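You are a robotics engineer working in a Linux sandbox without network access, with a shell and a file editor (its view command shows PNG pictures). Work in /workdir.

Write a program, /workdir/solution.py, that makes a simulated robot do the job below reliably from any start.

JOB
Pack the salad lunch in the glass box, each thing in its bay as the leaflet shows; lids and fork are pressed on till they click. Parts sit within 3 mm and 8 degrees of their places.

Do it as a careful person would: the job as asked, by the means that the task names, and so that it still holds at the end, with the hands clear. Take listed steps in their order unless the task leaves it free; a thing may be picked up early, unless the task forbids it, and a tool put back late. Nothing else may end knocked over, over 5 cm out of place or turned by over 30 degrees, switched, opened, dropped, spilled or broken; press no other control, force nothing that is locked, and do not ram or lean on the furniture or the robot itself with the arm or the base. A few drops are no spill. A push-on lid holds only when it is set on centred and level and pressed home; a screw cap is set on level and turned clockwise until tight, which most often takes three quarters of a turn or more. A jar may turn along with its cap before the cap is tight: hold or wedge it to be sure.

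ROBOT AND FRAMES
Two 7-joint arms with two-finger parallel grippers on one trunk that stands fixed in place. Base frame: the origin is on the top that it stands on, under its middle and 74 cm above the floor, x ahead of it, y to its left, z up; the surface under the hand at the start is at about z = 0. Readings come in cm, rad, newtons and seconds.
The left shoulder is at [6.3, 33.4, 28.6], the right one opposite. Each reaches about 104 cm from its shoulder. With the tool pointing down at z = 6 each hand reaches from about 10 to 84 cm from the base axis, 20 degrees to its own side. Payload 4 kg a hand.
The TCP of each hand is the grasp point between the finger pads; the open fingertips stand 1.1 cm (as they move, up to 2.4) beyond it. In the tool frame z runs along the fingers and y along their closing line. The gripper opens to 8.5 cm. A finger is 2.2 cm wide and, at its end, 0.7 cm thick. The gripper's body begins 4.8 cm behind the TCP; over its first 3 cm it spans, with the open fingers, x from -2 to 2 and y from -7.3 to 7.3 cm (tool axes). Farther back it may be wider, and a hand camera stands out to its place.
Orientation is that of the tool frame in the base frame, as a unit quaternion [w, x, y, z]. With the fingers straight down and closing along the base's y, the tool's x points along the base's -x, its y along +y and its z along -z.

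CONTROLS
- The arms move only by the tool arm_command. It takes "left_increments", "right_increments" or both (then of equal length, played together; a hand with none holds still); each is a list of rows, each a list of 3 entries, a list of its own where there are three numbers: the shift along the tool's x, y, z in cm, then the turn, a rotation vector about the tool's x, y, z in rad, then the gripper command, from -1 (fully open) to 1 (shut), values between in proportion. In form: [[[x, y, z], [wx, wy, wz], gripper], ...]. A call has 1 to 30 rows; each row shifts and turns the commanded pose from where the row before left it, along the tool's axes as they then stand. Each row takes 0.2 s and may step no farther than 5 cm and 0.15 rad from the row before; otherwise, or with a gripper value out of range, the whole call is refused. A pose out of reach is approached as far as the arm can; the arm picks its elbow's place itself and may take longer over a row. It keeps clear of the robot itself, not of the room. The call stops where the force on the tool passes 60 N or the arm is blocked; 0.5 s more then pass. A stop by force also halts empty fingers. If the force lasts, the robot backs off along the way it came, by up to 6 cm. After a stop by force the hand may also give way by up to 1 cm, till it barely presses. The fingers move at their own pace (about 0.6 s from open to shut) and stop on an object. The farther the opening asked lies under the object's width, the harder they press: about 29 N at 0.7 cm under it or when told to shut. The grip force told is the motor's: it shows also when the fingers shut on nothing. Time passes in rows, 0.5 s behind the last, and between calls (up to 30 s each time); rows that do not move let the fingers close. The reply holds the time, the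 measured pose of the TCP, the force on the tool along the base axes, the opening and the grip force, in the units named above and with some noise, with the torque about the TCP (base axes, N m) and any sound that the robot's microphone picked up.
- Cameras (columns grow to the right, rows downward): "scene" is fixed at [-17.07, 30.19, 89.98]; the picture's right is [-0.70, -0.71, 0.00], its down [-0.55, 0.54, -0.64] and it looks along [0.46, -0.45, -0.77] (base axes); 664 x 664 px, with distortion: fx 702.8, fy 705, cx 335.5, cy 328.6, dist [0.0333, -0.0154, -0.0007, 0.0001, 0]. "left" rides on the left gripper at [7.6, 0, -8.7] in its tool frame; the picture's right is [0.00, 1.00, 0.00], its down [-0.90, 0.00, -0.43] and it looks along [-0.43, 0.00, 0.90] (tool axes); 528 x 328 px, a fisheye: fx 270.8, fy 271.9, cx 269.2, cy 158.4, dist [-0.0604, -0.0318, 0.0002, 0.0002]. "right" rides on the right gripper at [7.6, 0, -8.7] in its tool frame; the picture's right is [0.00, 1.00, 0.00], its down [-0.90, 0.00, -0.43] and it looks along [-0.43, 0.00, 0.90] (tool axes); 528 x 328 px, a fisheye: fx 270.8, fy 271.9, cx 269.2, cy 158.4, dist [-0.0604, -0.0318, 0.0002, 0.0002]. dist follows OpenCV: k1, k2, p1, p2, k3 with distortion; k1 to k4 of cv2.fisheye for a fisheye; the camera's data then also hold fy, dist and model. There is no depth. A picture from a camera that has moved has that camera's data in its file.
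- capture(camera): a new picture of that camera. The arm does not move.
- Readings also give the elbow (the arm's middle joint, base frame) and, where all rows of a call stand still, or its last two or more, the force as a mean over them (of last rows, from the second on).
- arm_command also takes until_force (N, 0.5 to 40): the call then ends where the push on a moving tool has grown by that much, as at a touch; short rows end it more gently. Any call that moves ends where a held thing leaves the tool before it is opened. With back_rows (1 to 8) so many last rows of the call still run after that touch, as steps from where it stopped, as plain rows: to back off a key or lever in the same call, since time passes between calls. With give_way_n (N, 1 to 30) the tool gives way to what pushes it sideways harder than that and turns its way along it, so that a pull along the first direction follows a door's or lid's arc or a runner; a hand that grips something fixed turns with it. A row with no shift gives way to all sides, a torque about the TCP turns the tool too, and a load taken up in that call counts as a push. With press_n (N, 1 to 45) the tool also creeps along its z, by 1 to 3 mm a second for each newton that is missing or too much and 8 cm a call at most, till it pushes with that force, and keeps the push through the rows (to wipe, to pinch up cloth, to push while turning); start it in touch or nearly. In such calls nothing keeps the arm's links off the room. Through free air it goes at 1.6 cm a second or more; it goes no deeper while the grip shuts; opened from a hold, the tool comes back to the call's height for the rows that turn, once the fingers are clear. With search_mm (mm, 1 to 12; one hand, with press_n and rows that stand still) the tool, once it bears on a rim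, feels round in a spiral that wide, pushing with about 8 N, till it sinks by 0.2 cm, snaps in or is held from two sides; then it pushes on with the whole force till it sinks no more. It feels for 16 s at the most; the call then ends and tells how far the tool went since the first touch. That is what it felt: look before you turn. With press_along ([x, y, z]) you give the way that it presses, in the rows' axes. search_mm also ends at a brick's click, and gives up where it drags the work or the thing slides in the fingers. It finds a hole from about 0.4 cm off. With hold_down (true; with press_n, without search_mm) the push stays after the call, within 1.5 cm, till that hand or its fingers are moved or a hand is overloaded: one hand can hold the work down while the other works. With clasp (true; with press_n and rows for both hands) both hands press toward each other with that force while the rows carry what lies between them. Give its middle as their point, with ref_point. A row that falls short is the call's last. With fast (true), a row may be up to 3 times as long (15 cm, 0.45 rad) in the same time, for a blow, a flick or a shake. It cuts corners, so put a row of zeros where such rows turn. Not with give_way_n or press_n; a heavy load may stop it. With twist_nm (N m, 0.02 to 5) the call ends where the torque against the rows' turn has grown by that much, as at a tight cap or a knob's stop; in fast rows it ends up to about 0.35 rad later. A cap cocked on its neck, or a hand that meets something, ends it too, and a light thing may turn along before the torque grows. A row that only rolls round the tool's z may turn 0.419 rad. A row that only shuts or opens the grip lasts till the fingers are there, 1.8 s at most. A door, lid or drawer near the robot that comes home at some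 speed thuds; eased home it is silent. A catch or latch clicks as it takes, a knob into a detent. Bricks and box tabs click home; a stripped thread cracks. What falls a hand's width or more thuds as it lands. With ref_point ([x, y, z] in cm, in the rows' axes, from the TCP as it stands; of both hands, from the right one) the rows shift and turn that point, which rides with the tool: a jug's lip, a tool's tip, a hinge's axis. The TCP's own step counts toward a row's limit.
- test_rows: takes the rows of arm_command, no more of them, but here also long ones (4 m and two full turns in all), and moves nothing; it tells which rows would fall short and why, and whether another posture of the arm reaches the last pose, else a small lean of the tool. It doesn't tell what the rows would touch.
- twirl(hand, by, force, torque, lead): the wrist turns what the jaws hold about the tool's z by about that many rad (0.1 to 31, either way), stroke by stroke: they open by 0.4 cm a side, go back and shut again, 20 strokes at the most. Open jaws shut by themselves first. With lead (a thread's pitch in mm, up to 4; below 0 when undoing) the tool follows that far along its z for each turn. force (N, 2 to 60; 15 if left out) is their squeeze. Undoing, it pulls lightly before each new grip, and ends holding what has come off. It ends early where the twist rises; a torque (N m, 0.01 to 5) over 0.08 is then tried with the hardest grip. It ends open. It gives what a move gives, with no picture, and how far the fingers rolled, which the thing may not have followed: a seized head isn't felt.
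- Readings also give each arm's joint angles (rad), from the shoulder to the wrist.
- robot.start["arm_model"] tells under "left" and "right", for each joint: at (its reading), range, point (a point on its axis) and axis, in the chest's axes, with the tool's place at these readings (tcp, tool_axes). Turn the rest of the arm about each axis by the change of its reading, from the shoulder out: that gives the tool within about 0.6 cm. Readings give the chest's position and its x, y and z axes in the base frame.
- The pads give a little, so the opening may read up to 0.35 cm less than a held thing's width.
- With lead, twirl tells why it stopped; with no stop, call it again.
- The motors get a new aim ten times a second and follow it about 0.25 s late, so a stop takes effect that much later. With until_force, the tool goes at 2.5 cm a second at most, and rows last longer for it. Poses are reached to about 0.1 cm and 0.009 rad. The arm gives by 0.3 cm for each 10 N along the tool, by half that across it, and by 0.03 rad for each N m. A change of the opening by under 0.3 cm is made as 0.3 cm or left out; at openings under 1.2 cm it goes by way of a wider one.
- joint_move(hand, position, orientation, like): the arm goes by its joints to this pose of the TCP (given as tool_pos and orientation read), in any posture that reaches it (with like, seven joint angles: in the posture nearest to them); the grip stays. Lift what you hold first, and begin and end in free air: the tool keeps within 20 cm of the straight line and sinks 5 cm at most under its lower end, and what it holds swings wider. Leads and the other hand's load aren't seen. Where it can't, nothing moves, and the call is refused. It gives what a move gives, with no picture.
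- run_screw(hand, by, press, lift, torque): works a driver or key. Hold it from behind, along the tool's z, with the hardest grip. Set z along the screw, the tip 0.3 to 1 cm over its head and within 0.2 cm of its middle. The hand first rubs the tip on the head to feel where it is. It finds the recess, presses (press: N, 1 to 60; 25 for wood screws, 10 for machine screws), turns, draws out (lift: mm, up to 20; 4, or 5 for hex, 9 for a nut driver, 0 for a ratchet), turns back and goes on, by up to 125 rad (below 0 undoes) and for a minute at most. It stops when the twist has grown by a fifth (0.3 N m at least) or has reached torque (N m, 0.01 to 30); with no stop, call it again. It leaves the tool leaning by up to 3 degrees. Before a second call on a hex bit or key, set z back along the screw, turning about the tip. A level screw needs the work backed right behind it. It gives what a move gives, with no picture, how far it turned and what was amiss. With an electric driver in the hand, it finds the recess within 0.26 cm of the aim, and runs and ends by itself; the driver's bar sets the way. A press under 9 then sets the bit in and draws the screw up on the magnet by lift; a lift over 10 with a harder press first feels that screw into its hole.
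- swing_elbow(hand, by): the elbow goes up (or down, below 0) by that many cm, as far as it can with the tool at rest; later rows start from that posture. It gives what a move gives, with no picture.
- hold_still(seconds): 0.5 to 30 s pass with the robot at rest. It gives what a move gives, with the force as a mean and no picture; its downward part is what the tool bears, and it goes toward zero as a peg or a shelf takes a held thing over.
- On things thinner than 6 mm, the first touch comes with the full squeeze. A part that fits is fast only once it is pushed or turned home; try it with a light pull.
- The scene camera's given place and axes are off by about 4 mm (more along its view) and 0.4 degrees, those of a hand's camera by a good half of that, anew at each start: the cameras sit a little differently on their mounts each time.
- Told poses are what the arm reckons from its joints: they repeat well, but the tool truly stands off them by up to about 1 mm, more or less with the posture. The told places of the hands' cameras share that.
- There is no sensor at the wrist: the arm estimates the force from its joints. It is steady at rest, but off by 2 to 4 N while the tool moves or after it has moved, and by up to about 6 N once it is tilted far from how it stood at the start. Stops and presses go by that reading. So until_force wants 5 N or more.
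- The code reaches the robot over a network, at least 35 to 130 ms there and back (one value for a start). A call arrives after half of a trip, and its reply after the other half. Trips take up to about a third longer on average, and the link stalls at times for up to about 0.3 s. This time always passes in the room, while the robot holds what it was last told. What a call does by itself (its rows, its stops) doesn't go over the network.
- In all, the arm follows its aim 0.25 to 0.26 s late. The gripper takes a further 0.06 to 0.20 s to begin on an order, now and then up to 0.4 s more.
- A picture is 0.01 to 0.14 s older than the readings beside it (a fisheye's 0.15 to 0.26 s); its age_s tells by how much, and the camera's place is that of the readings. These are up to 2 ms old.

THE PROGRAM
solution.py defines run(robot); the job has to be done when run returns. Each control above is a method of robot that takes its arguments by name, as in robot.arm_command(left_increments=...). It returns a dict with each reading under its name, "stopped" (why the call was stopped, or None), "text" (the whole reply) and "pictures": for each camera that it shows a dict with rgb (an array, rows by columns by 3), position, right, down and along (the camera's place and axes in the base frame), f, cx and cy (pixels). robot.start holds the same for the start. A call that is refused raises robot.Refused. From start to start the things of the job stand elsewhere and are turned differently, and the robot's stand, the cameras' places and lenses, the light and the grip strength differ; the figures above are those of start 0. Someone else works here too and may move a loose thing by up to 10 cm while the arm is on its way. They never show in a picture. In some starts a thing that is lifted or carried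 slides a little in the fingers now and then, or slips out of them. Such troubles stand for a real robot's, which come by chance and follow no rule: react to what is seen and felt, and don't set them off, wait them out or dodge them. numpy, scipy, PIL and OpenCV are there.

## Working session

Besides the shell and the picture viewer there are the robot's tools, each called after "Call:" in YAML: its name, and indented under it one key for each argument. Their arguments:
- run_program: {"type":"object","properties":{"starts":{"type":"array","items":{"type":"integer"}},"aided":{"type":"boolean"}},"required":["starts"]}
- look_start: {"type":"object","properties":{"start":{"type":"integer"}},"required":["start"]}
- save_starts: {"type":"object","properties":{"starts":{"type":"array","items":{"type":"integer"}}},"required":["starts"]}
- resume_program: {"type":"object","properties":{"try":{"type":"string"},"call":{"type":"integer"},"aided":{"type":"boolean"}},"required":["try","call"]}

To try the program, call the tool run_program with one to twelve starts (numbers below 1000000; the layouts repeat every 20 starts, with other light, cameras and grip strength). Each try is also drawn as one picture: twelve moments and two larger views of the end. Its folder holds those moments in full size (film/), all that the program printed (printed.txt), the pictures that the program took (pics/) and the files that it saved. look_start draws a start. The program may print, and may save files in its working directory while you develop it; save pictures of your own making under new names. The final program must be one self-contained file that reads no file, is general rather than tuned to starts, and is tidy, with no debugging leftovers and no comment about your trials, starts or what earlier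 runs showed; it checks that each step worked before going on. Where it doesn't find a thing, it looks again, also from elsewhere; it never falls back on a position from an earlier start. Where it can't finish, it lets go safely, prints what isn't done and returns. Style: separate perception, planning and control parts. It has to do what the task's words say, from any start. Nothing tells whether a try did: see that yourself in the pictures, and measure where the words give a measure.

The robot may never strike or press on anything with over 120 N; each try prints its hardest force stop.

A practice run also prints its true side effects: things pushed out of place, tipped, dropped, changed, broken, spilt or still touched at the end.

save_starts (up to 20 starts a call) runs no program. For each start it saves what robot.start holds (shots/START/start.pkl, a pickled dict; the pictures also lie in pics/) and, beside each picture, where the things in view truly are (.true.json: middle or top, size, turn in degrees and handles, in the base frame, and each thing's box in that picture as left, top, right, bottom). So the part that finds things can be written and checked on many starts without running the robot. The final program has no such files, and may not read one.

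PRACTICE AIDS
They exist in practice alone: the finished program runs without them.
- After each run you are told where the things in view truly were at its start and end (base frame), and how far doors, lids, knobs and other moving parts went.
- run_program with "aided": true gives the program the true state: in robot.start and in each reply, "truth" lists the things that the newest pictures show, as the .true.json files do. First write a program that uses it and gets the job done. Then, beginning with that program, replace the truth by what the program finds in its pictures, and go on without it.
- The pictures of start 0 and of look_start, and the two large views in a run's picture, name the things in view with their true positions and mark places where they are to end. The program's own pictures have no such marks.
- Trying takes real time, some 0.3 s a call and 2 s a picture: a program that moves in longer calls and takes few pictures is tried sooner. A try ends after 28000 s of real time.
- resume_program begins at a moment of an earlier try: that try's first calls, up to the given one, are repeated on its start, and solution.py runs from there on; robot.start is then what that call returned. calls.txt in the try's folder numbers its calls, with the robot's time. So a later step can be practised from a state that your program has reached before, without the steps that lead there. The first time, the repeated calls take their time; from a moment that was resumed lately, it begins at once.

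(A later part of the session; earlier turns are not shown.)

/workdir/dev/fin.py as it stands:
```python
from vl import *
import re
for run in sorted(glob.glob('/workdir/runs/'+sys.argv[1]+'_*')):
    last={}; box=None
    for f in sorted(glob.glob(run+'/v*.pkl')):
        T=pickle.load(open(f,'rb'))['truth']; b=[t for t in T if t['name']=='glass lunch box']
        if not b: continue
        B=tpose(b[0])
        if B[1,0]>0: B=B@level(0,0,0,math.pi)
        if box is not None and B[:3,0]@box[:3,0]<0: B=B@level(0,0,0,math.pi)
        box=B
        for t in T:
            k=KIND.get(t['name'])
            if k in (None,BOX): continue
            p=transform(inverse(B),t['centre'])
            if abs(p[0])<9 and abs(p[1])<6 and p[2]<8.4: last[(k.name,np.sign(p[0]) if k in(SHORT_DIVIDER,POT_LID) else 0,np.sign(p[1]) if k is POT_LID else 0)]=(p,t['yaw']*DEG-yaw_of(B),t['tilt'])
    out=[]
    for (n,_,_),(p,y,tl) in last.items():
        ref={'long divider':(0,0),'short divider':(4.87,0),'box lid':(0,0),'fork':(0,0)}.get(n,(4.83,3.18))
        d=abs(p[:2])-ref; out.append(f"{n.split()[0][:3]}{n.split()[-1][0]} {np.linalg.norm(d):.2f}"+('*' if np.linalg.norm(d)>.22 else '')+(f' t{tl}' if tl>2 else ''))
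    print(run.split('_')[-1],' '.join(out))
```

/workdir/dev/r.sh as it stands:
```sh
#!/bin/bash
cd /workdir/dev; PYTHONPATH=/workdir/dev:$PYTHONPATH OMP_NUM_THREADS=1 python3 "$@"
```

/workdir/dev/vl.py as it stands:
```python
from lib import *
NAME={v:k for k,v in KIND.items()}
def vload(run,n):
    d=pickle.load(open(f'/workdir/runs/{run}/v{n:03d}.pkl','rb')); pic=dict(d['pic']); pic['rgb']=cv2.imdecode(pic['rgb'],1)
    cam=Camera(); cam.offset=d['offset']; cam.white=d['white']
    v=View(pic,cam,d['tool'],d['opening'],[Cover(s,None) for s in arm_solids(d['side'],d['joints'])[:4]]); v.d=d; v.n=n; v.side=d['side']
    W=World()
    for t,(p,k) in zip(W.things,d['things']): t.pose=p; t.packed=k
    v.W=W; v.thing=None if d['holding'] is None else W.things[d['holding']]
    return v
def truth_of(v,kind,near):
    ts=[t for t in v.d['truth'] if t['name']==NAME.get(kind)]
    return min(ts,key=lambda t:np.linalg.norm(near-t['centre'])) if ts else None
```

View /tmp/m.png

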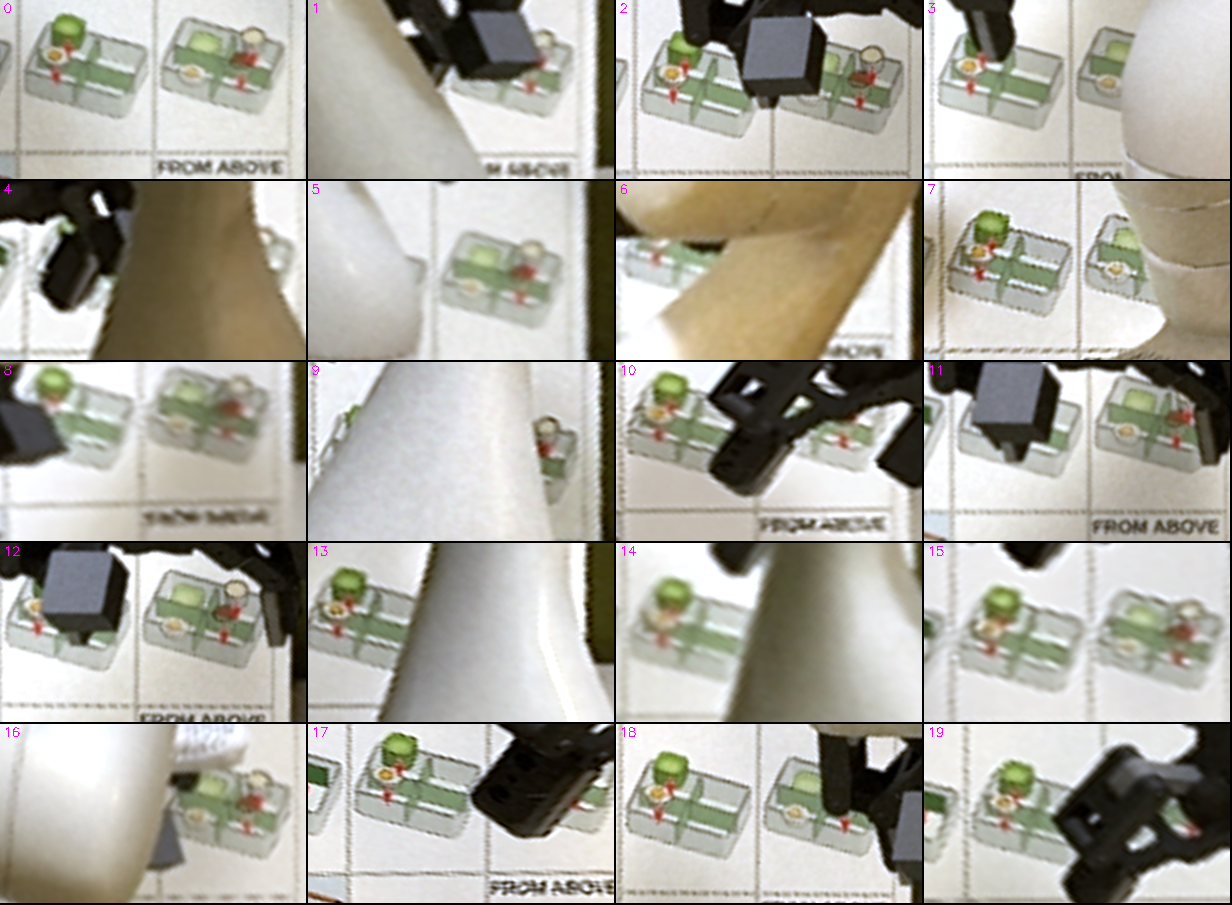

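```bash
cd /workdir/dev; cat inject.py inj.sh; cat parts/23_search.py
```

```text
# practice only: let things fall on the way, to exercise the recovery
_set_down = Job.set_down
RNG = []
def set_down(job, hand, move, goals, place):
    thing = hand.thing
    if not RNG: RNG.append(np.random.default_rng(int(job.hands['left'].robot.start['left_tool_pos'][0] * 100) + SEED))
    rng = RNG[0]
    if place and not thing.dropped and not thing.clicked and rng.random() < DROP(thing.kind) and math.dist(thing.origin[:2, 3], move.goal[:2, 3]) > 3:
        d = (move.drop.high.tool[:3, 3] - hand.aim[:3, 3]) * (1, 1, 0); d *= rng.uniform(.1, 1.0) ** 1.5; n = max(1, int(np.linalg.norm(d) / 3.2) + 1)
        step = (d / n @ hand.aim[:3, :3]).tolist(); op = float(np.clip(1 - 2 * (hand.width + 1.3) / 8.5, -1, 1)); grip = hand.grip
        hand.play([[step, [0, 0, 0], grip]] * max(n - 2, 0) + [[step, [0, 0, 0], op]] * min(n + 1, 3)); hand.aim = hand.pose
        hand.play([[[0, 0, 0], [0, 0, 0], op]] * 2); hand.play(hand.still_rows(2)); say('INJECTED drop of', thing.kind.name, hand.pose[:3, 3])
        raise Trouble('it slipped out')
    return _set_down(job, hand, move, goals, place)
Job.set_down = set_down
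#!/bin/bash
# inj.sh 'python lines'
cd /workdir/dev; (cat parts/[0-9]*.py debug.py inject.py; echo "SEED=0"; echo "$1") > ../solution.py; python3 -m py_compile ../solution.py


# =============================================================================================
# Perception: finding things
# =============================================================================================

CELL = 0.5
CELLS = np.stack(np.meshgrid(np.arange(-8, 62, CELL), np.arange(-66, 66, CELL), 0.0, indexing="ij"), -1)[:, :, 0]
IN_REACH = (np.linalg.norm(CELLS, axis=-1) < 72) & (abs(CELLS[..., 1]) < 58) & (CELLS[..., 0] > -5)
POT_DISC = cv2.getStructuringElement(cv2.MORPH_ELLIPSE, (13, 13))
GOOD_FIT, FAIR_FIT, POOR_FIT, WELL_SEEN = 0.42, 0.33, 0.25, 30
STILL = np.array([0.15, 0.15, 1e-3, 1e-4, 1e-4, 0.015])
RESTING = np.array([3, 3, 1e-3, 1e-4, 1e-4, 0.5])
FALLEN = np.array([3, 3, 0.05, 1e-4, 1e-4, 0.5])
LOOSE = np.array([3, 3, 1.0, 0.35, 0.35, 0.5])


def marks_on_cells(view, material, cells):
    """How much each cell looks like a material. Pale things are small, bright or creamy spots."""
    layer = view.sample(view.layer(material), view.project(cells))
    if material != "pale":
        return layer[..., 3]
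    brightness = np.log(layer[..., 0])
    creaminess = cv2.GaussianBlur(layer[..., 2] / layer[..., 0], (0, 0), 1)
    brighter, creamier = (cv2.morphologyEx(each, cv2.MORPH_TOPHAT, POT_DISC) for each in (brightness, creaminess))
    return layer[..., 3] * np.maximum(ramp(brighter, 0.05, 0.2), ramp(creamier, 0.03, 0.1))


def evidence(material, height, views, covers):
    """Per cell of the table: how much it looks like the material, and how well it has been seen."""
    cells, total, weight = CELLS + UP * height, np.zeros(CELLS.shape[:2]), np.zeros(CELLS.shape[:2])
    for view in views:
        steepness = unit(view.eye - cells)[..., 2]
        seen = view.shows(cells) & (steepness > 0.55)
        for cover in covers + view.covers:
            seen[seen] = ~cover.solid.hides(view.eye, cells[seen], behind=True)
        weight += seen * steepness ** 6
        total += seen * steepness ** 6 * marks_on_cells(view, material, cells)
    return total / (weight + 1e-6), np.minimum(weight / 0.1, 1)


def stencil(marks, yaw):
    """A thing's marks as seen from above, and the band round them, both on cells."""
    radius = int(max(abs(mark[:, :2]).max() for mark in marks) * 1.45 / CELL) + 7
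    inside = np.zeros((2 * radius + 1,) * 2, np.uint8)
    for mark in marks:
        cells = (mark @ about_z(yaw).T)[:, 1::-1] / CELL + radius
        cv2.fillConvexPoly(inside, cv2.convexHull(np.rint(cells * 16).astype(np.int32)), 1, shift=4)
    distance = cv2.distanceTransform(1 - inside, cv2.DIST_L2, 5) * CELL
    band = (distance > 1.2) & (distance < 2.6)
    return inside / inside.sum(), band / band.sum()


def candidates(kind, views, covers, count, lying=False):
    """The places (x, y, yaw) at which the views look most like a thing of this kind."""
    marks = [patch.corners for patch in kind.patches if patch.material == kind.material]
    height = np.vstack(marks)[:, 2].mean() + (0 if kind in FIXTURES else 0.6)
    if lying:
        marks, height = [(kind.hull - kind.middle) @ kind.falls[0].T], 1.5
    likeness, seen = evidence(kind.material, height, views, covers)
    yaws = np.arange(0, kind.period, min(1.0 / kind.size[0], 0.3)) if kind.period else [0.0]
    if kind is LEAFLET:
        yaws = [yaw for yaw in yaws if math.sin(yaw) < -0.8]
    scores = np.array([cv2.filter2D(seen * (likeness - 0.2), -1, inside) - 1.2 * cv2.filter2D(seen * likeness, -1, band)
                       for inside, band in (stencil(marks, yaw) for yaw in yaws)])
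    best, found = scores.max(0) * IN_REACH, []
    while len(found) < count and best.max() > 0.02:
        cell = np.unravel_index(best.argmax(), best.shape)
        found.append((*CELLS[cell][:2], yaws[scores[:, cell[0], cell[1]].argmax()]))
        best[np.linalg.norm(CELLS - CELLS[cell], axis=-1) < 3] = 0
    return found


def best_views(views, point, count):
    """The nearest and steepest of the views that show a point."""
    showing = [view for view in views if view.shows(point)]
    return sorted(showing, key=lambda view: np.linalg.norm(view.eye - point) / unit(view.eye - point)[2] ** 2)[:count]


def unexplained(view, material, covers):
    """Per pixel: 1 where it shows the material, -1 where not, and 0 where something known is."""
    free = view.clear.copy()
    for cover in covers:
        corners = cover.solid.corners()
        if ((corners - view.eye) @ view.pose[:3, 2]).min() > 1:
            cv2.fillConvexPoly(free, cv2.convexHull(np.rint(view.project(corners)).astype(np.int32)), 0)
    return cv2.GaussianBlur((2 * view.layer(material)[..., 3] - 1) * free, (0, 0), 1.5)


def tumbled_poses(kind, x, y, floor, views, covers, count=6):
    """Poses, at any slant, in which a flat thing fills a patch of its colour. Found by hill climbing."""
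    across = 1 + int(kind.size[2] > kind.size[1])
    spans, rng = np.eye(3)[[0, across]] * kind.size / 2, np.random.default_rng(0)
    grid = np.array(list(itertools.product(np.linspace(-1, 1, 7), (-1, 0, 1))))
    rim = np.array([(a, b) for a in np.linspace(-0.9, 0.9, 5) for b in (-1, 1)]
                   + [(a, b) for a in (-1, 1) for b in (-0.7, 0, 0.7)])
    halves = kind.size[[0, across]] / 2
    points = np.vstack([grid * (1 - 0.35 / halves), rim * (1 + (abs(rim) == 1) * 0.7 / halves)]) @ spans
    weights = np.r_[np.full(len(grid), 1 / len(grid)), np.full(len(rim), -0.7 / len(rim))]
    maps = [unexplained(view, kind.material, covers) for view in views]

    def merits(places, turns):
        placed = places[:, None] + points @ turns.as_matrix().transpose(0, 2, 1)
        sunk = np.maximum(floor - 0.2 - placed[:, :len(grid), 2].min(1), 0)
        return sum(view.sample(each, view.project(placed)) @ weights for view, each in zip(views, maps)) / len(views) - sunk

    number, kept, brood = 4000, 48, 16
    places = (x, y, floor) + rng.uniform((-3, -3, 0), (3, 3, 2 + kind.size[0] / 4), (number, 3))
    rolls = rng.uniform(-math.pi / 2, math.pi / 2, number) if across == 2 else rng.normal(0, 0.25, number)
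    turns = Rotation.from_euler("xyz", np.c_[rolls, rng.normal(0, 0.25, number), rng.uniform(0, math.pi, number)])
    best = np.argsort(-merits(places, turns))[:kept]
    for stride in np.geomspace(0.9, 0.15, 12):
        steps = rng.normal(0, stride, (kept * brood, 6)) * (np.arange(kept * brood) % brood > 0)[:, None]
        best = np.repeat(best, brood)
        places, turns = places[best] + steps[:, :3], turns[best] * Rotation.from_rotvec(steps[:, 3:] / (3, halves[0], halves[0]))
        scores = merits(places, turns)
        best = np.arange(kept) * brood + scores.reshape(kept, brood).argmax(1)
    return [frame(places[index], turns[index].as_matrix()) @ frame(-kind.middle)
            for index in best[np.argsort(-scores[best])][:count]]


def settle(kind, x, y, yaw, supports, views, covers):
    """The best fit near a place, out of all the ways in which the thing may lie there."""
    views = best_views(views, np.array([x, y, 2.0]), 4)
    if not views:
        return Fit(level(x, y, 0, yaw), 0.0, 0)
    covers = covers_near(covers, kind, level(x, y, 0), views)

    def best(starts, spread):
        spread = spread * (1, 1, 1, 0.02 if kind is FORK else 1, 1, 1)
        for keep in (3, 1):
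            fits = sorted((fit(kind, pose, views, covers, spread) for pose in starts), key=lambda found: -found.score)
            starts = [found.pose for found in fits[:keep]]
        return fits[0]

    flat = best([kind.resting(x, y, z, about_z(yaw + turn)) for z in supports for turn in kind.turns], RESTING)
    if kind in FIXTURES:
        return flat
    options, floor, large = [(flat, 0.0)], min(supports), kind.size[0] > 8
    if flat.score < 0.85:
        if large:
            starts = tumbled_poses(kind, x, y, floor, views, covers) if flat.score < 0.65 else []
        else:
            leans = [rotation((0.35, 0.7)[way % 2] * about_z(way * 36 * DEG)[:, 0]) for way in range(10)]
            starts = [kind.resting(x, y, floor, lean @ about_z(yaw + turn)) for lean in leans for turn in kind.turns[:4]]
        tilted = best([flat.pose, *starts], LOOSE)
        tilted = best([tilted.pose @ level(0, 0, 0, turn) for turn in kind.turns], LOOSE)
        marked = len(supports) > 1 and tilt_of(tilted.pose) * kind.size[0] > 0.65
        options.append((tilted, -0.04 if marked or has_fallen(tilted.pose) else -0.15))
        if large:
            (x, y, _), yaw = transform(tilted.pose, kind.middle), yaw_of(tilted.pose)
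    if flat.score < 0.7 and kind.falls:
        starts = [kind.resting(x, y, z, about_z(yaw + turn * DEG) @ fall) for fall in kind.falls
                  for z in supports for turn in range(0, 1 if large else 360, 30)]
        fallen = best(starts, FALLEN)
        options.append((fallen, 0.0 if large else -0.05))
        if not large and fallen.score > POOR_FIT:
            options.append((best([fallen.pose], LOOSE), -0.2))

    def merit(option):
        sunk = transform(option[0].pose, kind.hull)[:, 2].min() < floor - 0.35
        return option[0].score + (-0.3 if sunk else option[1])

    return max(options, key=merit)[0]


def refit(kind, pose, views, covers, spread, reaches, riders=()):
    """A fit near a pose that is well known. The ends of a divider show too little to move it by."""
    return fit(kind, pose, views, covers, np.r_[0.01, spread[1:]] if kind in DIVIDERS else spread, reaches, riders)


def end_to_end(kind, found, views, covers):
    """The sides of a slender thing hardly tell where it ends, so it is tried at steps along them."""
    if kind.size[0] < 6 * kind.size[1]:
        return found
    starts = [found.pose @ level(shift, 0, 0) for shift in (-1.8, -0.9, 0.9, 1.8)]
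    others = [fit(kind, pose, views, covers, RESTING * (1, 1, 1, 1, 1, 0.1)) for pose in starts]
    return max([found] + others, key=lambda each: each.score)


def taper(pose, view):
    """By how much the radius of a lying pot grows with each cm along its axis, going by its sides."""
    middle, axis = transform(pose, BACON.middle), pose[:3, 2]
    across = unit(np.cross(axis, view.eye - middle))
    along, slopes = np.linspace(-1.3, 1.3, 27), np.linspace(-0.2, 0.2, 21)
    radii = np.arange(1.65, 2.45, 0.035)[:, None] + slopes[:, None, None] * along
    found = []
    for side in (-1, 1):
        pixels = view.project(middle + along[:, None] * axis + side * radii[..., None] * across)
        lines = np.array([view.sample(view.layer("glass"), each).mean(1)[:, :3] for each in pixels])
        found.append(slopes[((lines[:, 2:] - lines[:, :-2]) ** 2).sum((1, 2)).argmax()])
    return np.mean(found)


def mottle(view, points):
    """How much the brightness varies along rows of points, as a share of itself."""
    brightness = view.sample(view.layer("glass"), view.project(points))[..., 0]
    return float(np.median(brightness.std(1) / brightness.mean(1)))


def rib_at_bottom(pose, views):
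    """The long divider's rib starts at its top edge and stops short of the other one."""
    votes = []
    for view in views:
        facing = unit(view.eye - transform(pose, LONG_DIVIDER.middle)) @ pose[:3, 1]
        top, bottom = (mottle(view, transform(pose, [[(x, math.copysign(0.3, facing), z) for x in np.linspace(-1, 1, 25)]
                                                     for z in heights])) for heights in ((3.9, 4.1, 4.3), (0.5, 0.7, 0.9)))
        votes.append(facing ** 2 * (bottom - top))
    return sum(votes) > 0


def hollow_on_top(pose, views):
    """The top of a pot lid is plain; its underside shows a rim."""
    spokes = np.stack([oval_outline(width, width, 1.1, steps=24) for width in np.linspace(2.6, 4.3, 12)], 1)
    return np.mean([mottle(view, transform(pose, spokes)) for view in views]) > 0.06


def right_way_round(kind, pose, views):
    """Settle what the outline leaves open about how a thing lies."""
    views = [view for view in views if view.shows(transform(pose, kind.middle))]
    flipped = kind.turned(pose, about_x(math.pi))
    if kind is LETTUCE:
        rim, core = (transform(pose, oval_outline(2.6, 0.8, 3.8, steps=12) + (0, y, 0)) for y in (1.2, -1.0))
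        if sum(view.hue_at(rim) - view.hue_at(core) for view in views) < 0:
            return pose @ level(0, 0, 0, math.pi)
    if kind in POTS and has_fallen(pose) and sum(np.clip(taper(pose, view), -0.06, 0.06) for view in views) < 0:
        middle = transform(pose, kind.middle)
        return fit(kind, frame(middle) @ level(0, 0, 0, math.pi) @ frame(-middle) @ pose, views, [], FALLEN).pose
    if kind is SHORT_DIVIDER and pose[2, 2] < 0:
        return flipped
    if kind is LONG_DIVIDER and tilt_of(pose) > 8 * DEG and rib_at_bottom(pose, views):
        return flipped
    if kind is POT_LID and hollow_on_top(pose, views):
        return flipped
    return pose


def share_in_sight(kind, pose, views, covers):
    """How much of a thing's outline is not hidden behind others."""
    views = best_views(views, transform(pose, kind.middle), 4)
    seen, whole = (fit(kind, pose, views, each, STILL, (2,)).count for each in (covers, []))
    return seen / max(whole, 1)


def centred(kind, held, planned):
    """How a thing sits in the tool frame once the pads have squared it up between them."""
    middle = transform(held, kind.middle)
    pitch = rotation_vector(held[:3, :3] @ planned[:3, :3].T)[1]
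    axes = about_y(pitch) @ planned[:3, :3]
    return frame(middle * (1, 0, 1) - axes @ kind.middle, axes)
```

```bash
cd /workdir/dev; ./inj.sh 'DROP=lambda k: 0 if k in DIVIDERS else 0.4'; tail -3 ../solution.py
```

```text
Job.set_down = set_down
SEED=0
DROP=lambda k: 0 if k in DIVIDERS else 0.4
```

Call:
run_program:
  starts: [0,1,5,6,8,9,10,11]
  aided: true

```text
start 0: the program ran to its end; ended at 1469 s after 708 calls; force stops 0; side effects: none; picture: runs/031_start0/film.png
truly, at the start (base frame, cm): glass lunch box middle [29.4, -9.6, 3.2], turned 170.0 degrees; long divider middle [34.8, 28.0, 3.6], turned 1.0 degrees; short divider middle [34.9, 22.7, 3.6], turned 1.0 degrees; short divider middle [34.9, 17.4, 3.6], turned 1.0 degrees; lettuce chunk middle [37.0, 7.8, 3.1], turned 16.0 degrees; boiled egg half middle [29.4, 4.4, 2.3], turned 101.0 degrees; dressing pot middle [22.6, -25.6, 2.9], turned -91.0 degrees; bacon pot middle [22.5, -33.1, 2.9], turned -91.0 degrees; pot lid middle [19.9, -41.8, 1.8], turned -26.0 degrees; pot lid middle [29.9, -32.5, 1.8], turned 86.0 degrees; lunch box lid middle [38.6, -48.5, 2.6], turned -147.0 degrees; travel fork middle [24.5, 22.2, 1.7], turned -87.0 degrees; lunch leaflet middle [58.3, -11.8, 13.3], turned -89.0 degrees; prep board middle [31.3, -37.7, 0.6], turned -91.0 degrees; prep board middle [32.9, 17.5, 1.1], turned -89.0 degrees
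truly, at the end (base frame, cm): glass lunch box middle [29.5, -9.6, 3.2], turned 170.0 degrees; long divider middle [29.5, -9.6, 3.1], turned 80.0 degrees; short divider middle [24.7, -8.7, 3.1], turned -10.0 degrees; lettuce chunk middle [25.3, -5.6, 2.6], turned -11.0 degrees; boiled egg half middle [24.2, -11.9, 1.8], turned -10.0 degrees; lunch box lid middle [29.5, -9.6, 7.1], turned 170.0 degrees; travel fork middle [29.5, -9.6, 8.2], turned -10.0 degrees; prep board middle [31.3, -37.7, 0.6], turned -91.0 degrees
The lunch is packed.

start 1: the program ran to its end; ended at 1977 s after 964 calls; force stops 0; side effects: none; picture: runs/031_start1/film.png
truly, at the start (base frame, cm): glass lunch box middle [28.2, -1.8, 3.2], turned -170.0 degrees; long divider middle [37.0, 38.9, 3.6], turned -8.0 degrees; short divider middle [36.2, 33.7, 3.6], turned -8.0 degrees; short divider middle [35.5, 28.4, 3.6], turned -8.0 degrees; lettuce chunk middle [44.8, 16.7, 2.8], turned -15.0 degrees; boiled egg half middle [23.1, 18.2, 2.3], turned -51.0 degrees; dressing pot middle [23.1, -16.0, 2.9], turned -90.0 degrees; bacon pot middle [23.1, -23.5, 2.9], turned -90.0 degrees; pot lid middle [13.6, -25.0, 0.6], turned 154.0 degrees; pot lid middle [24.2, -31.2, 1.8], turned 83.0 degrees; lunch box lid middle [40.8, -33.8, 2.6], turned 27.0 degrees; travel fork middle [25.9, 34.7, 1.7], turned -96.0 degrees; lunch leaflet middle [60.5, 2.5, 13.3], turned -89.0 degrees; prep board middle [31.9, -28.0, 0.6], turned -90.0 degrees; prep board middle [33.5, 28.8, 1.1], turned -98.0 degrees
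truly, at the end (base frame, cm): glass lunch box middle [28.2, -1.8, 3.2], turned -170.0 degrees; short divider middle [23.4, -2.6, 3.1], turned 10.0 degrees; bacon pot middle [22.9, 0.6, 2.4], turned 178.0 degrees; pot lid middle [22.9, 0.6, 3.9], turned -178.0 degrees; lunch box lid middle [28.2, -1.8, 7.1], turned -170.0 degrees; travel fork middle [28.2, -1.8, 8.2], turned -170.0 degrees
The lunch is packed.

start 5: the program ran to its end; ended at 1552 s after 766 calls; force stops 0; side effects: none; picture: runs/031_start5/film.png
truly, at the start (base frame, cm): glass lunch box middle [29.5, 5.1, 3.2], turned -180.0 degrees; long divider middle [31.7, 40.6, 3.6], turned -8.0 degrees; short divider middle [30.9, 35.4, 3.6], turned -8.0 degrees; short divider middle [30.2, 30.1, 3.6], turned -8.0 degrees; lettuce chunk middle [26.7, 24.7, 3.1], turned 179.0 degrees; boiled egg half middle [18.7, 21.4, 2.3], turned 98.0 degrees; dressing pot middle [18.1, -11.0, 2.9], turned -90.0 degrees; bacon pot middle [18.1, -18.5, 2.9], turned -90.0 degrees; pot lid middle [18.1, -26.4, 1.8], turned -90.0 degrees; pot lid middle [18.1, -34.6, 1.8], turned -90.0 degrees; lunch box lid middle [34.5, -31.0, 2.6], turned 12.0 degrees; travel fork middle [20.6, 36.5, 1.7], turned -96.0 degrees; lunch leaflet middle [54.0, 2.8, 13.3], turned -89.0 degrees; prep board middle [26.9, -23.0, 0.6], turned -90.0 degrees; prep board middle [28.2, 30.5, 1.1], turned -98.0 degrees
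truly, at the end (base frame, cm): glass lunch box middle [29.5, 5.1, 3.2], turned -180.0 degrees; short divider middle [24.6, 5.0, 3.1], turned 0.0 degrees; dressing pot middle [24.7, 1.8, 2.4], turned -10.0 degrees; pot lid middle [24.7, 1.8, 3.9], turned -90.0 degrees; lunch box lid middle [29.5, 5.1, 7.1], turned -180.0 degrees; travel fork middle [29.5, 5.1, 8.2], turned -180.0 degrees
The lunch is packed.

start 6: the program ran to its end; ended at 1533 s after 789 calls; force stops 0; side effects: none; picture: runs/031_start6/film.png
truly, at the start (base frame, cm): glass lunch box middle [27.1, -0.2, 3.2], turned -93.0 degrees; long divider middle [36.8, 39.5, 3.6], turned -5.0 degrees; short divider middle [36.3, 34.2, 3.6], turned -5.0 degrees; short divider middle [35.8, 29.0, 3.6], turned -5.0 degrees; lettuce chunk middle [42.8, 12.8, 2.7], turned -173.0 degrees; boiled egg half middle [38.8, 22.0, 2.3], turned -103.0 degrees; dressing pot middle [23.1, -16.0, 2.9], turned -90.0 degrees; bacon pot middle [23.1, -23.5, 2.9], turned -90.0 degrees; pot lid middle [18.8, -30.7, 1.5], turned -59.0 degrees; pot lid middle [23.1, -39.6, 1.8], turned -90.0 degrees; lunch box lid middle [36.7, -28.0, 2.6], turned -90.0 degrees; travel fork middle [25.9, 34.8, 1.7], turned -93.0 degrees; lunch leaflet middle [58.8, -3.1, 13.3], turned -90.0 degrees; prep board middle [31.9, -28.0, 0.6], turned -90.0 degrees; prep board middle [33.9, 29.2, 1.1], turned -95.0 degrees
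truly, at the end (base frame, cm): glass lunch box middle [27.1, -0.1, 3.2], turned -93.0 degrees; long divider middle [27.0, -0.1, 3.1], turned 177.0 degrees; short divider middle [27.3, 4.7, 3.1], turned -93.0 degrees; lettuce chunk middle [30.5, 4.5, 2.6], turned 87.0 degrees; boiled egg half middle [24.2, 4.8, 1.8], turned -93.0 degrees; bacon pot middle [23.6, -4.9, 2.4], turned -105.0 degrees; lunch box lid middle [27.1, -0.1, 7.1], turned 87.0 degrees; travel fork middle [27.1, -0.1, 8.2], turned -93.0 degrees
The lunch is packed.

start 8: the program ran to its end; ended at 1152 s after 591 calls; force stops 0; side effects: none; picture: runs/031_start8/film.png
truly, at the start (base frame, cm): glass lunch box middle [23.5, 13.3, 3.2], turned -10.0 degrees; long divider middle [33.9, 48.5, 3.6], turned 0.0 degrees; short divider middle [33.9, 43.2, 3.6], turned 0.0 degrees; short divider middle [33.9, 37.9, 3.6], turned 0.0 degrees; lettuce chunk middle [44.5, 34.1, 2.8], turned -20.0 degrees; boiled egg half middle [29.7, 30.2, 2.3], turned 86.0 degrees; dressing pot middle [42.7, -1.3, 2.3], turned -23.0 degrees; bacon pot middle [31.9, -8.2, 2.9], turned 160.0 degrees; pot lid middle [23.3, -18.3, 1.8], turned -97.0 degrees; pot lid middle [22.7, -28.9, 1.8], turned -93.0 degrees; lunch box lid middle [42.4, -21.6, 2.6], turned -180.0 degrees; travel fork middle [23.5, 42.8, 1.7], turned -88.0 degrees; lunch leaflet middle [58.5, 8.3, 13.3], turned -90.0 degrees; prep board middle [31.9, 38.0, 1.1], turned -90.0 degrees; prep board middle [32.1, -17.8, 0.6], turned -93.0 degrees
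truly, at the end (base frame, cm): glass lunch box middle [23.5, 13.3, 3.2], turned -10.0 degrees; long divider middle [23.4, 13.3, 3.1], turned -100.0 degrees; lettuce chunk middle [19.2, 17.2, 2.6], turned -10.0 degrees; boiled egg half middle [18.2, 11.0, 1.8], turned -10.0 degrees; dressing pot middle [28.8, 15.8, 2.4], turned 133.0 degrees; pot lid middle [28.8, 15.8, 3.9], turned 4.0 degrees; lunch box lid middle [23.5, 13.3, 7.1], turned 170.0 degrees; travel fork middle [23.5, 13.3, 8.2], turned -10.0 degrees; prep board middle [31.9, 38.0, 1.1], turned -90.0 degrees
The lunch is packed.

start 9: the program ran to its end; ended at 1465 s after 716 calls; force stops 0; side effects: none; picture: runs/031_start9/film.png
truly, at the start (base frame, cm): glass lunch box middle [29.4, -8.2, 3.2], turned -171.0 degrees; long divider middle [34.4, 28.8, 3.6], turned -2.0 degrees; short divider middle [34.2, 23.5, 3.6], turned -2.0 degrees; short divider middle [34.1, 18.2, 3.6], turned -2.0 degrees; lettuce chunk middle [44.8, 13.3, 2.7], turned -84.0 degrees; boiled egg half middle [23.1, 7.2, 2.3], turned 73.0 degrees; dressing pot middle [23.6, -21.6, 2.4], turned 123.0 degrees; bacon pot middle [23.1, -33.5, 2.9], turned -90.0 degrees; pot lid middle [19.0, -42.2, 1.6], turned 82.0 degrees; pot lid middle [23.1, -49.6, 1.8], turned -90.0 degrees; lunch box lid middle [39.9, -46.4, 2.6], turned -125.0 degrees; travel fork middle [23.8, 23.5, 1.7], turned -90.0 degrees; lunch leaflet middle [59.4, -2.1, 13.3], turned -91.0 degrees; prep board middle [31.9, -38.0, 0.6], turned -90.0 degrees; prep board middle [32.1, 18.4, 1.1], turned -92.0 degrees
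truly, at the end (base frame, cm): glass lunch box middle [29.4, -8.2, 3.2], turned -171.0 degrees; long divider middle [29.4, -8.3, 3.1], turned -80.0 degrees; short divider middle [24.6, -9.1, 3.1], turned -171.0 degrees; boiled egg half middle [33.7, -4.3, 1.8], turned -171.0 degrees; dressing pot middle [25.3, -12.2, 2.4], turned -57.0 degrees; bacon pot middle [24.2, -5.8, 2.4], turned 91.0 degrees; pot lid middle [25.3, -12.2, 3.9], turned 179.0 degrees; pot lid middle [24.2, -5.8, 3.9], turned 68.0 degrees; lunch box lid middle [29.4, -8.2, 7.1], turned 9.0 degrees; travel fork middle [29.4, -8.2, 8.2], turned -171.0 degrees; prep board middle [31.9, -38.0, 0.6], turned -90.0 degrees
The lunch is packed.

start 10: the program ran to its end; ended at 1807 s after 906 calls; force stops 0; side effects: none; picture: runs/031_start10/film.png
truly, at the start (base frame, cm): glass lunch box middle [32.4, 0.4, 3.2], turned 7.0 degrees; long divider middle [33.9, 38.5, 3.6], turned 0.0 degrees; short divider middle [33.9, 33.2, 3.6], turned 0.0 degrees; short divider middle [33.9, 27.9, 3.6], turned 0.0 degrees; lettuce chunk middle [40.2, 22.7, 3.1], turned -113.0 degrees; boiled egg half middle [26.4, 17.4, 2.3], turned 73.0 degrees; dressing pot middle [23.1, -16.0, 2.9], turned -90.0 degrees; bacon pot middle [43.0, -14.0, 2.9], turned 134.0 degrees; pot lid middle [15.3, -25.3, 0.6], turned -171.0 degrees; pot lid middle [23.1, -39.6, 1.8], turned -90.0 degrees; lunch box lid middle [38.2, -37.7, 2.6], turned -84.0 degrees; travel fork middle [23.0, 24.7, 1.7], turned 177.0 degrees; lunch leaflet middle [59.2, 4.0, 13.3], turned -93.0 degrees; prep board middle [31.9, -28.0, 0.6], turned -90.0 degrees; prep board middle [31.9, 28.0, 1.1], turned -90.0 degrees
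truly, at the end (base frame, cm): glass lunch box middle [32.4, 0.4, 3.2], turned 7.0 degrees; long divider middle [32.4, 0.3, 3.1], turned -83.0 degrees; boiled egg half middle [36.9, 4.2, 1.8], turned -173.0 degrees; bacon pot middle [27.3, 2.9, 2.4], turned 133.0 degrees; pot lid middle [27.3, 2.9, 3.9], turned 62.0 degrees; lunch box lid middle [32.4, 0.4, 7.1], turned 7.0 degrees; travel fork middle [32.4, 0.4, 8.2], turned -173.0 degrees
The lunch is packed.

start 11: the program ran to its end; ended at 1410 s after 694 calls; force stops 0; side effects: none; picture: runs/031_start11/film.png
truly, at the start (base frame, cm): glass lunch box middle [32.8, 11.0, 3.2], turned 13.0 degrees; long divider middle [33.9, 48.5, 3.6], turned 0.0 degrees; short divider middle [33.9, 43.2, 3.6], turned 0.0 degrees; short divider middle [33.9, 37.9, 3.6], turned 0.0 degrees; lettuce chunk middle [45.1, 31.7, 2.7], turned 164.0 degrees; boiled egg half middle [29.9, 32.2, 2.3], turned 163.0 degrees; dressing pot middle [23.1, -6.0, 2.9], turned -90.0 degrees; bacon pot middle [33.1, 0.4, 2.1], turned -27.0 degrees; pot lid middle [15.4, -20.5, 0.6], turned 102.0 degrees; pot lid middle [23.1, -29.6, 1.8], turned -90.0 degrees; lunch box lid middle [43.5, -23.1, 2.6], turned -158.0 degrees; travel fork middle [22.8, 47.5, 1.7], turned -78.0 degrees; lunch leaflet middle [60.0, 11.6, 13.3], turned -89.0 degrees; prep board middle [31.9, 38.0, 1.1], turned -90.0 degrees; prep board middle [31.9, -18.0, 0.6], turned -90.0 degrees
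truly, at the end (base frame, cm): glass lunch box middle [32.8, 11.0, 3.2], turned 13.0 degrees; long divider middle [32.9, 11.0, 3.1], turned -77.0 degrees; short divider middle [28.1, 9.9, 3.1], turned 13.0 degrees; short divider middle [37.6, 12.1, 3.1], turned 13.0 degrees; lettuce chunk middle [39.1, 8.5, 3.2], turned -166.0 degrees; boiled egg half middle [29.9, 32.2, 2.3], turned 163.0 degrees; dressing pot middle [23.1, -6.0, 2.9], turned -90.0 degrees; bacon pot middle [33.1, 0.4, 2.1], turned -27.0 degrees; pot lid middle [15.4, -20.5, 0.6], turned 102.0 degrees; pot lid middle [23.1, -29.6, 1.8], turned -90.0 degrees; lunch box lid middle [43.5, -23.1, 2.6], turned -158.0 degrees; travel fork middle [22.8, 47.5, 1.7], turned -78.0 degrees; prep board middle [31.9, 38.0, 1.1], turned -90.0 degrees
Giving up, since the lettuce is not where it was. Not packed: lettuce, egg, dressing pot, bacon pot, pot lid, pot lid, box lid, fork.
```

```bash
cd /workdir/dev; ./r.sh fin.py 031; for s in 0 1 5 6 8 9 10; do echo "== $s"; grep -hE ">>|blocked|INJ" ../runs/031_start$s/log.txt | sed 's/>> Trying again, since//' | cut -c1-90 | tr '\n' ';'; echo; done; awk '/INJECTED/{f=1} f' ../runs/031_start11/log.txt | cut -c1-170 | head -50
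```

```text
start0 lond 0.00 shod 0.05 shod 0.05 letl 0.03 egge 0.01 drep 0.09 bacp 0.12 potl 0.09 potl 0.12 boxl 0.00 forf 0.00
start1 lond 0.00 shod 0.05 shod 0.05 letl 0.01 egge 0.03 drep 0.20 bacp 0.11 potl 0.20 potl 0.11 boxl 0.00 forf 0.00
start10 lond 0.10 shod 0.10 shod 0.07 letl 0.16 egge 0.11 drep 0.12 bacp 0.11 potl 0.12 potl 0.11 boxl 0.00 forf 0.00
start11 lond 0.10 shod 0.06 shod 0.05 letl 1.00* t90
start5 lond 0.00 shod 0.03 shod 0.10 letl 0.07 egge 0.04 drep 0.12 bacp 0.09 potl 0.12 potl 0.09 boxl 0.00 forf 0.00
start6 lond 0.10 shod 0.08 shod 0.06 letl 0.06 t180 egge 0.09 drep 0.12 bacp 0.16 potl 0.17 potl 0.16 boxl 0.00 forf 0.00
start8 lond 0.10 shod 0.05 shod 0.11 letl 0.12 egge 0.01 drep 0.21 bacp 0.13 potl 0.21 potl 0.13 boxl 0.00 forf 0.00
start9 lond 0.10 shod 0.06 shod 0.14 letl 0.04 egge 0.03 drep 0.20 bacp 0.07 potl 0.20 potl 0.07 boxl 0.00 forf 0.00
== 0
#184 INJECTED drop of lettuce [32.43  2.54 14.51];#184  it slipped out.;#279  the dressing pot has moved.;#289  the dressing pot is not where it was.;#387 INJECTED drop of pot lid [ 31.07 -27.37  13.45];#387  it slipped out.;#494 INJECTED drop of pot lid [ 33.82 -15.88  13.43];#494  it slipped out.;#706 >> The lunch is packed.;
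== 1
#244 INJECTED drop of lettuce [34.75 -2.33 15.23];#244  it slipped out.;#295  the lettuce is not where it was.;#302  the lettuce is not where it was.;#315  the lettuce is not where it was.;#328  the lettuce is not where it was.;#411  the lettuce has moved.;#424  the lettuce has moved.;#482 INJECTED drop of egg [24.07 16.5  14.41];#482  it slipped out.;#550 INJECTED drop of dressing pot [ 23.69 -10.38  14.99];#550  it slipped out.;#723 INJECTED drop of pot lid [ 23.96 -26.52  13.34];#723  it slipped out.;#811 INJECTED drop of box lid [29.04 -4.02 14.67];#811  it slipped out.;#915 INJECTED drop of fork [26.36 33.89 13.73];#915  it slipped out.;#962 >> The lunch is packed.;
== 5
#223 INJECTED drop of egg [31.02 11.1  14.42];#223  it slipped out.;#367 INJECTED drop of bacon pot [ 19.49 -12.79  15.02];#367  it slipped out.;#563 INJECTED drop of pot lid [21.98 -9.36 13.33];#563  it slipped out.;#711 INJECTED drop of fork [29.9  10.21 13.8 ];#711  it slipped out.;#764 >> The lunch is packed.;
== 6
#190 INJECTED drop of lettuce [30.81  4.6  15.21];#190  it slipped out.;#255 INJECTED drop of egg [37.21 20.07 14.5 ];#255  it slipped out.;#278  the egg has moved.;#286  the egg is not where it was.;#340 INJECTED drop of dressing pot [ 25.89 -11.5   15.03];#340  it slipped out.;#547 INJECTED drop of pot lid [ 23.07 -34.53  13.41];#547  it slipped out.;#634 INJECTED drop of box lid [27.36 -1.44 14.64];#634  it slipped out.;#737 INJECTED drop of fork [26.04 34.14 13.75];#737  it slipped out.;#787 >> The lunch is packed.;
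== 8
#394 INJECTED drop of pot lid [27.23  6.54 13.31];#394  it slipped out.;#589 >> The lunch is packed.;
== 9
#133  the short divider is not where it was.;#377 INJECTED drop of bacon pot [ 23.52 -24.22  15.12];#377  it slipped out.;#476  the pot lid has moved.;#484  the pot lid is not where it was.;#531 INJECTED drop of pot lid [ 30.23 -23.44  13.46];#531  it slipped out.;#714 >> The lunch is packed.;
== 10
#204  the lettuce has moved.;#262 INJECTED drop of egg [36.08  5.17 14.45];#262  it slipped out.;#356  the dressing pot has moved.;#364  the dressing pot is not where it was.;#420 INJECTED drop of bacon pot [ 40.14 -11.    14.99];#420  it slipped out.;#577 INJECTED drop of pot lid [29.02 -1.62 13.31];#577  it slipped out.;#789 INJECTED drop of box lid [ 34.28 -11.84  14.66];#789  it slipped out.;#904 >> The lunch is packed.;
#214 INJECTED drop of lettuce [37.51  7.06 14.58]
#214 >> Trying again, since it slipped out.
#225 search lettuce False [45, 46, 47]  
#255 search lettuce False [53, 54, 55]  
#277 search lettuce False [59, 60, 61]  
#307 search lettuce True [67, 68, 69] [39.15  8.56  3.45] err [0.05 0.06 0.25] y0 t85/90
#307 plan lettuce None 3.2s
#314 measure lettuce False [70, 71] (0.31, 136) [39.15  8.56  3.45] err [0.05 0.06 0.25] y0 t85/90
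#314 measure lettuce False [71] (0.39, 68) [39.15  8.56  3.45] err [0.05 0.06 0.25] y0 t85/90
#314 search lettuce True [71] [39.19  9.24  5.23] err [0.09 0.74 2.03] y-39 t83/90
#314 >> Trying again, since the lettuce is not where it was.
#324 measure lettuce True [72, 73] (0.78, 128) [39.2   8.43  3.41] err [ 0.1  -0.07  0.21] y0 t89/90
#330 measure lettuce False [72, 73, 74, 75] (0.35, 243) [39.2   8.43  3.41] err [ 0.1  -0.07  0.21] y0 t89/90
#330 search lettuce True [75] [38.94  8.21  3.64] err [-0.16 -0.29  0.44] y-116 t59/90
#330 >> Trying again, since the lettuce is not where it was.
#330 plan lettuce None 0.3s
#337 measure lettuce True [76, 77] (0.6, 138) [39.27  8.58  3.45] err [0.17 0.08 0.25] y0 t85/90
#343 measure lettuce False [76, 77, 78, 79] (0.26, 248) [39.27  8.58  3.45] err [0.17 0.08 0.25] y0 t85/90
#343 search lettuce True [79] [39.07  8.53  3.11] err [-0.03  0.03 -0.09] y0 t10/90
#343 >> Trying again, since the lettuce is not where it was.
#343 plan lettuce None 0.7s
#350 measure lettuce False [80, 81] (0.32, 140) [39.07  8.53  3.11] err [-0.03  0.03 -0.09] y0 t10/90
#350 measure lettuce True [81] (0.71, 71) [39.17  8.56  3.42] err [0.07 0.06 0.22] y-179 t89/90
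#356 measure lettuce False [81, 82, 83] (0.27, 204) [39.17  8.56  3.42] err [0.07 0.06 0.22] y-179 t89/90
#356 search lettuce True [83] [39.54  8.33  2.53] err [ 0.44 -0.17 -0.67] y-2 t11/90
#356 >> Trying again, since the lettuce is not where it was.
#356 plan lettuce None 0.7s
#363 measure lettuce False [84, 85] (0.26, 145) [39.54  8.33  2.53] err [ 0.44 -0.17 -0.67] y-2 t11/90
#363 measure lettuce False [85] (0.35, 72) [39.54  8.33  2.53] err [ 0.44 -0.17 -0.67] y-2 t11/90
#363 search lettuce True [85] [38.55  8.85  2.5 ] err [-0.55  0.35 -0.7 ] y1 t17/90
#363 >> Trying again, since the lettuce is not where it was.
#370 measure lettuce False [86, 87] (0.29, 145) [38.55  8.85  2.5 ] err [-0.55  0.35 -0.7 ] y1 t17/90
#370 measure lettuce False [87] (0.39, 72) [38.55  8.85  2.5 ] err [-0.55  0.35 -0.7 ] y1 t17/90
#370 search lettuce False [87]  err [-0.55  0.35 -0.7 ] y1 t17/90
#400 search lettuce False [93, 94, 95]  err [-0.55  0.35 -0.7 ] y1 t17/90
#422 search lettuce False [99, 100, 101]  err [-0.55  0.35 -0.7 ] y1 t17/90
#422 >> Trying again, since the lettuce is not where it was.
#452 search lettuce True [107, 108, 109] [39.14  8.5   3.38] err [0.04 0.   0.18] y1 t13/90
#452 plan lettuce None 0.8s
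#459 measure lettuce False [110, 111] (0.31, 136) [39.14  8.5   3.38] err [0.04 0.   0.18] y1 t13/90
#459 measure lettuce False [111] (0.39, 68) [39.14  8.5   3.38] err [0.04 0.   0.18] y1 t13/90
#459 search lettuce True [111] [39.27  8.17  2.4 ] err [ 0.17 -0.33 -0.8 ] y-16 t57/90
#459 >> Trying again, since the lettuce is not where it was.
#459 plan lettuce None 0.3s
#466 measure lettuce False [112, 113] (0.31, 143) [39.27  8.17  2.4 ] err [ 0.17 -0.33 -0.8 ] y-16 t57/90
#466 measure lettuce True [113] (0.74, 72) [39.22  8.64  3.47] err [0.12 0.14 0.27] y-179 t89/90
#472 measure lettuce False [113, 114, 115] (0.18, 203) [39.22  8.64  3.47] err [0.12 0.14 0.27] y-179 t89/90
#472 search lettuce True [115] [33.51  8.68  9.7 ] err [-5.59  0.18  6.5 ] y-1 t75/90
#472 >> Trying again, since the lettuce is not where it was.
#479 measure lettuce False [116, 117] (0.32, 106) [33.51  8.68  9.7 ] err [-5.59  0.18  6.5 ] y-1 t75/90
```

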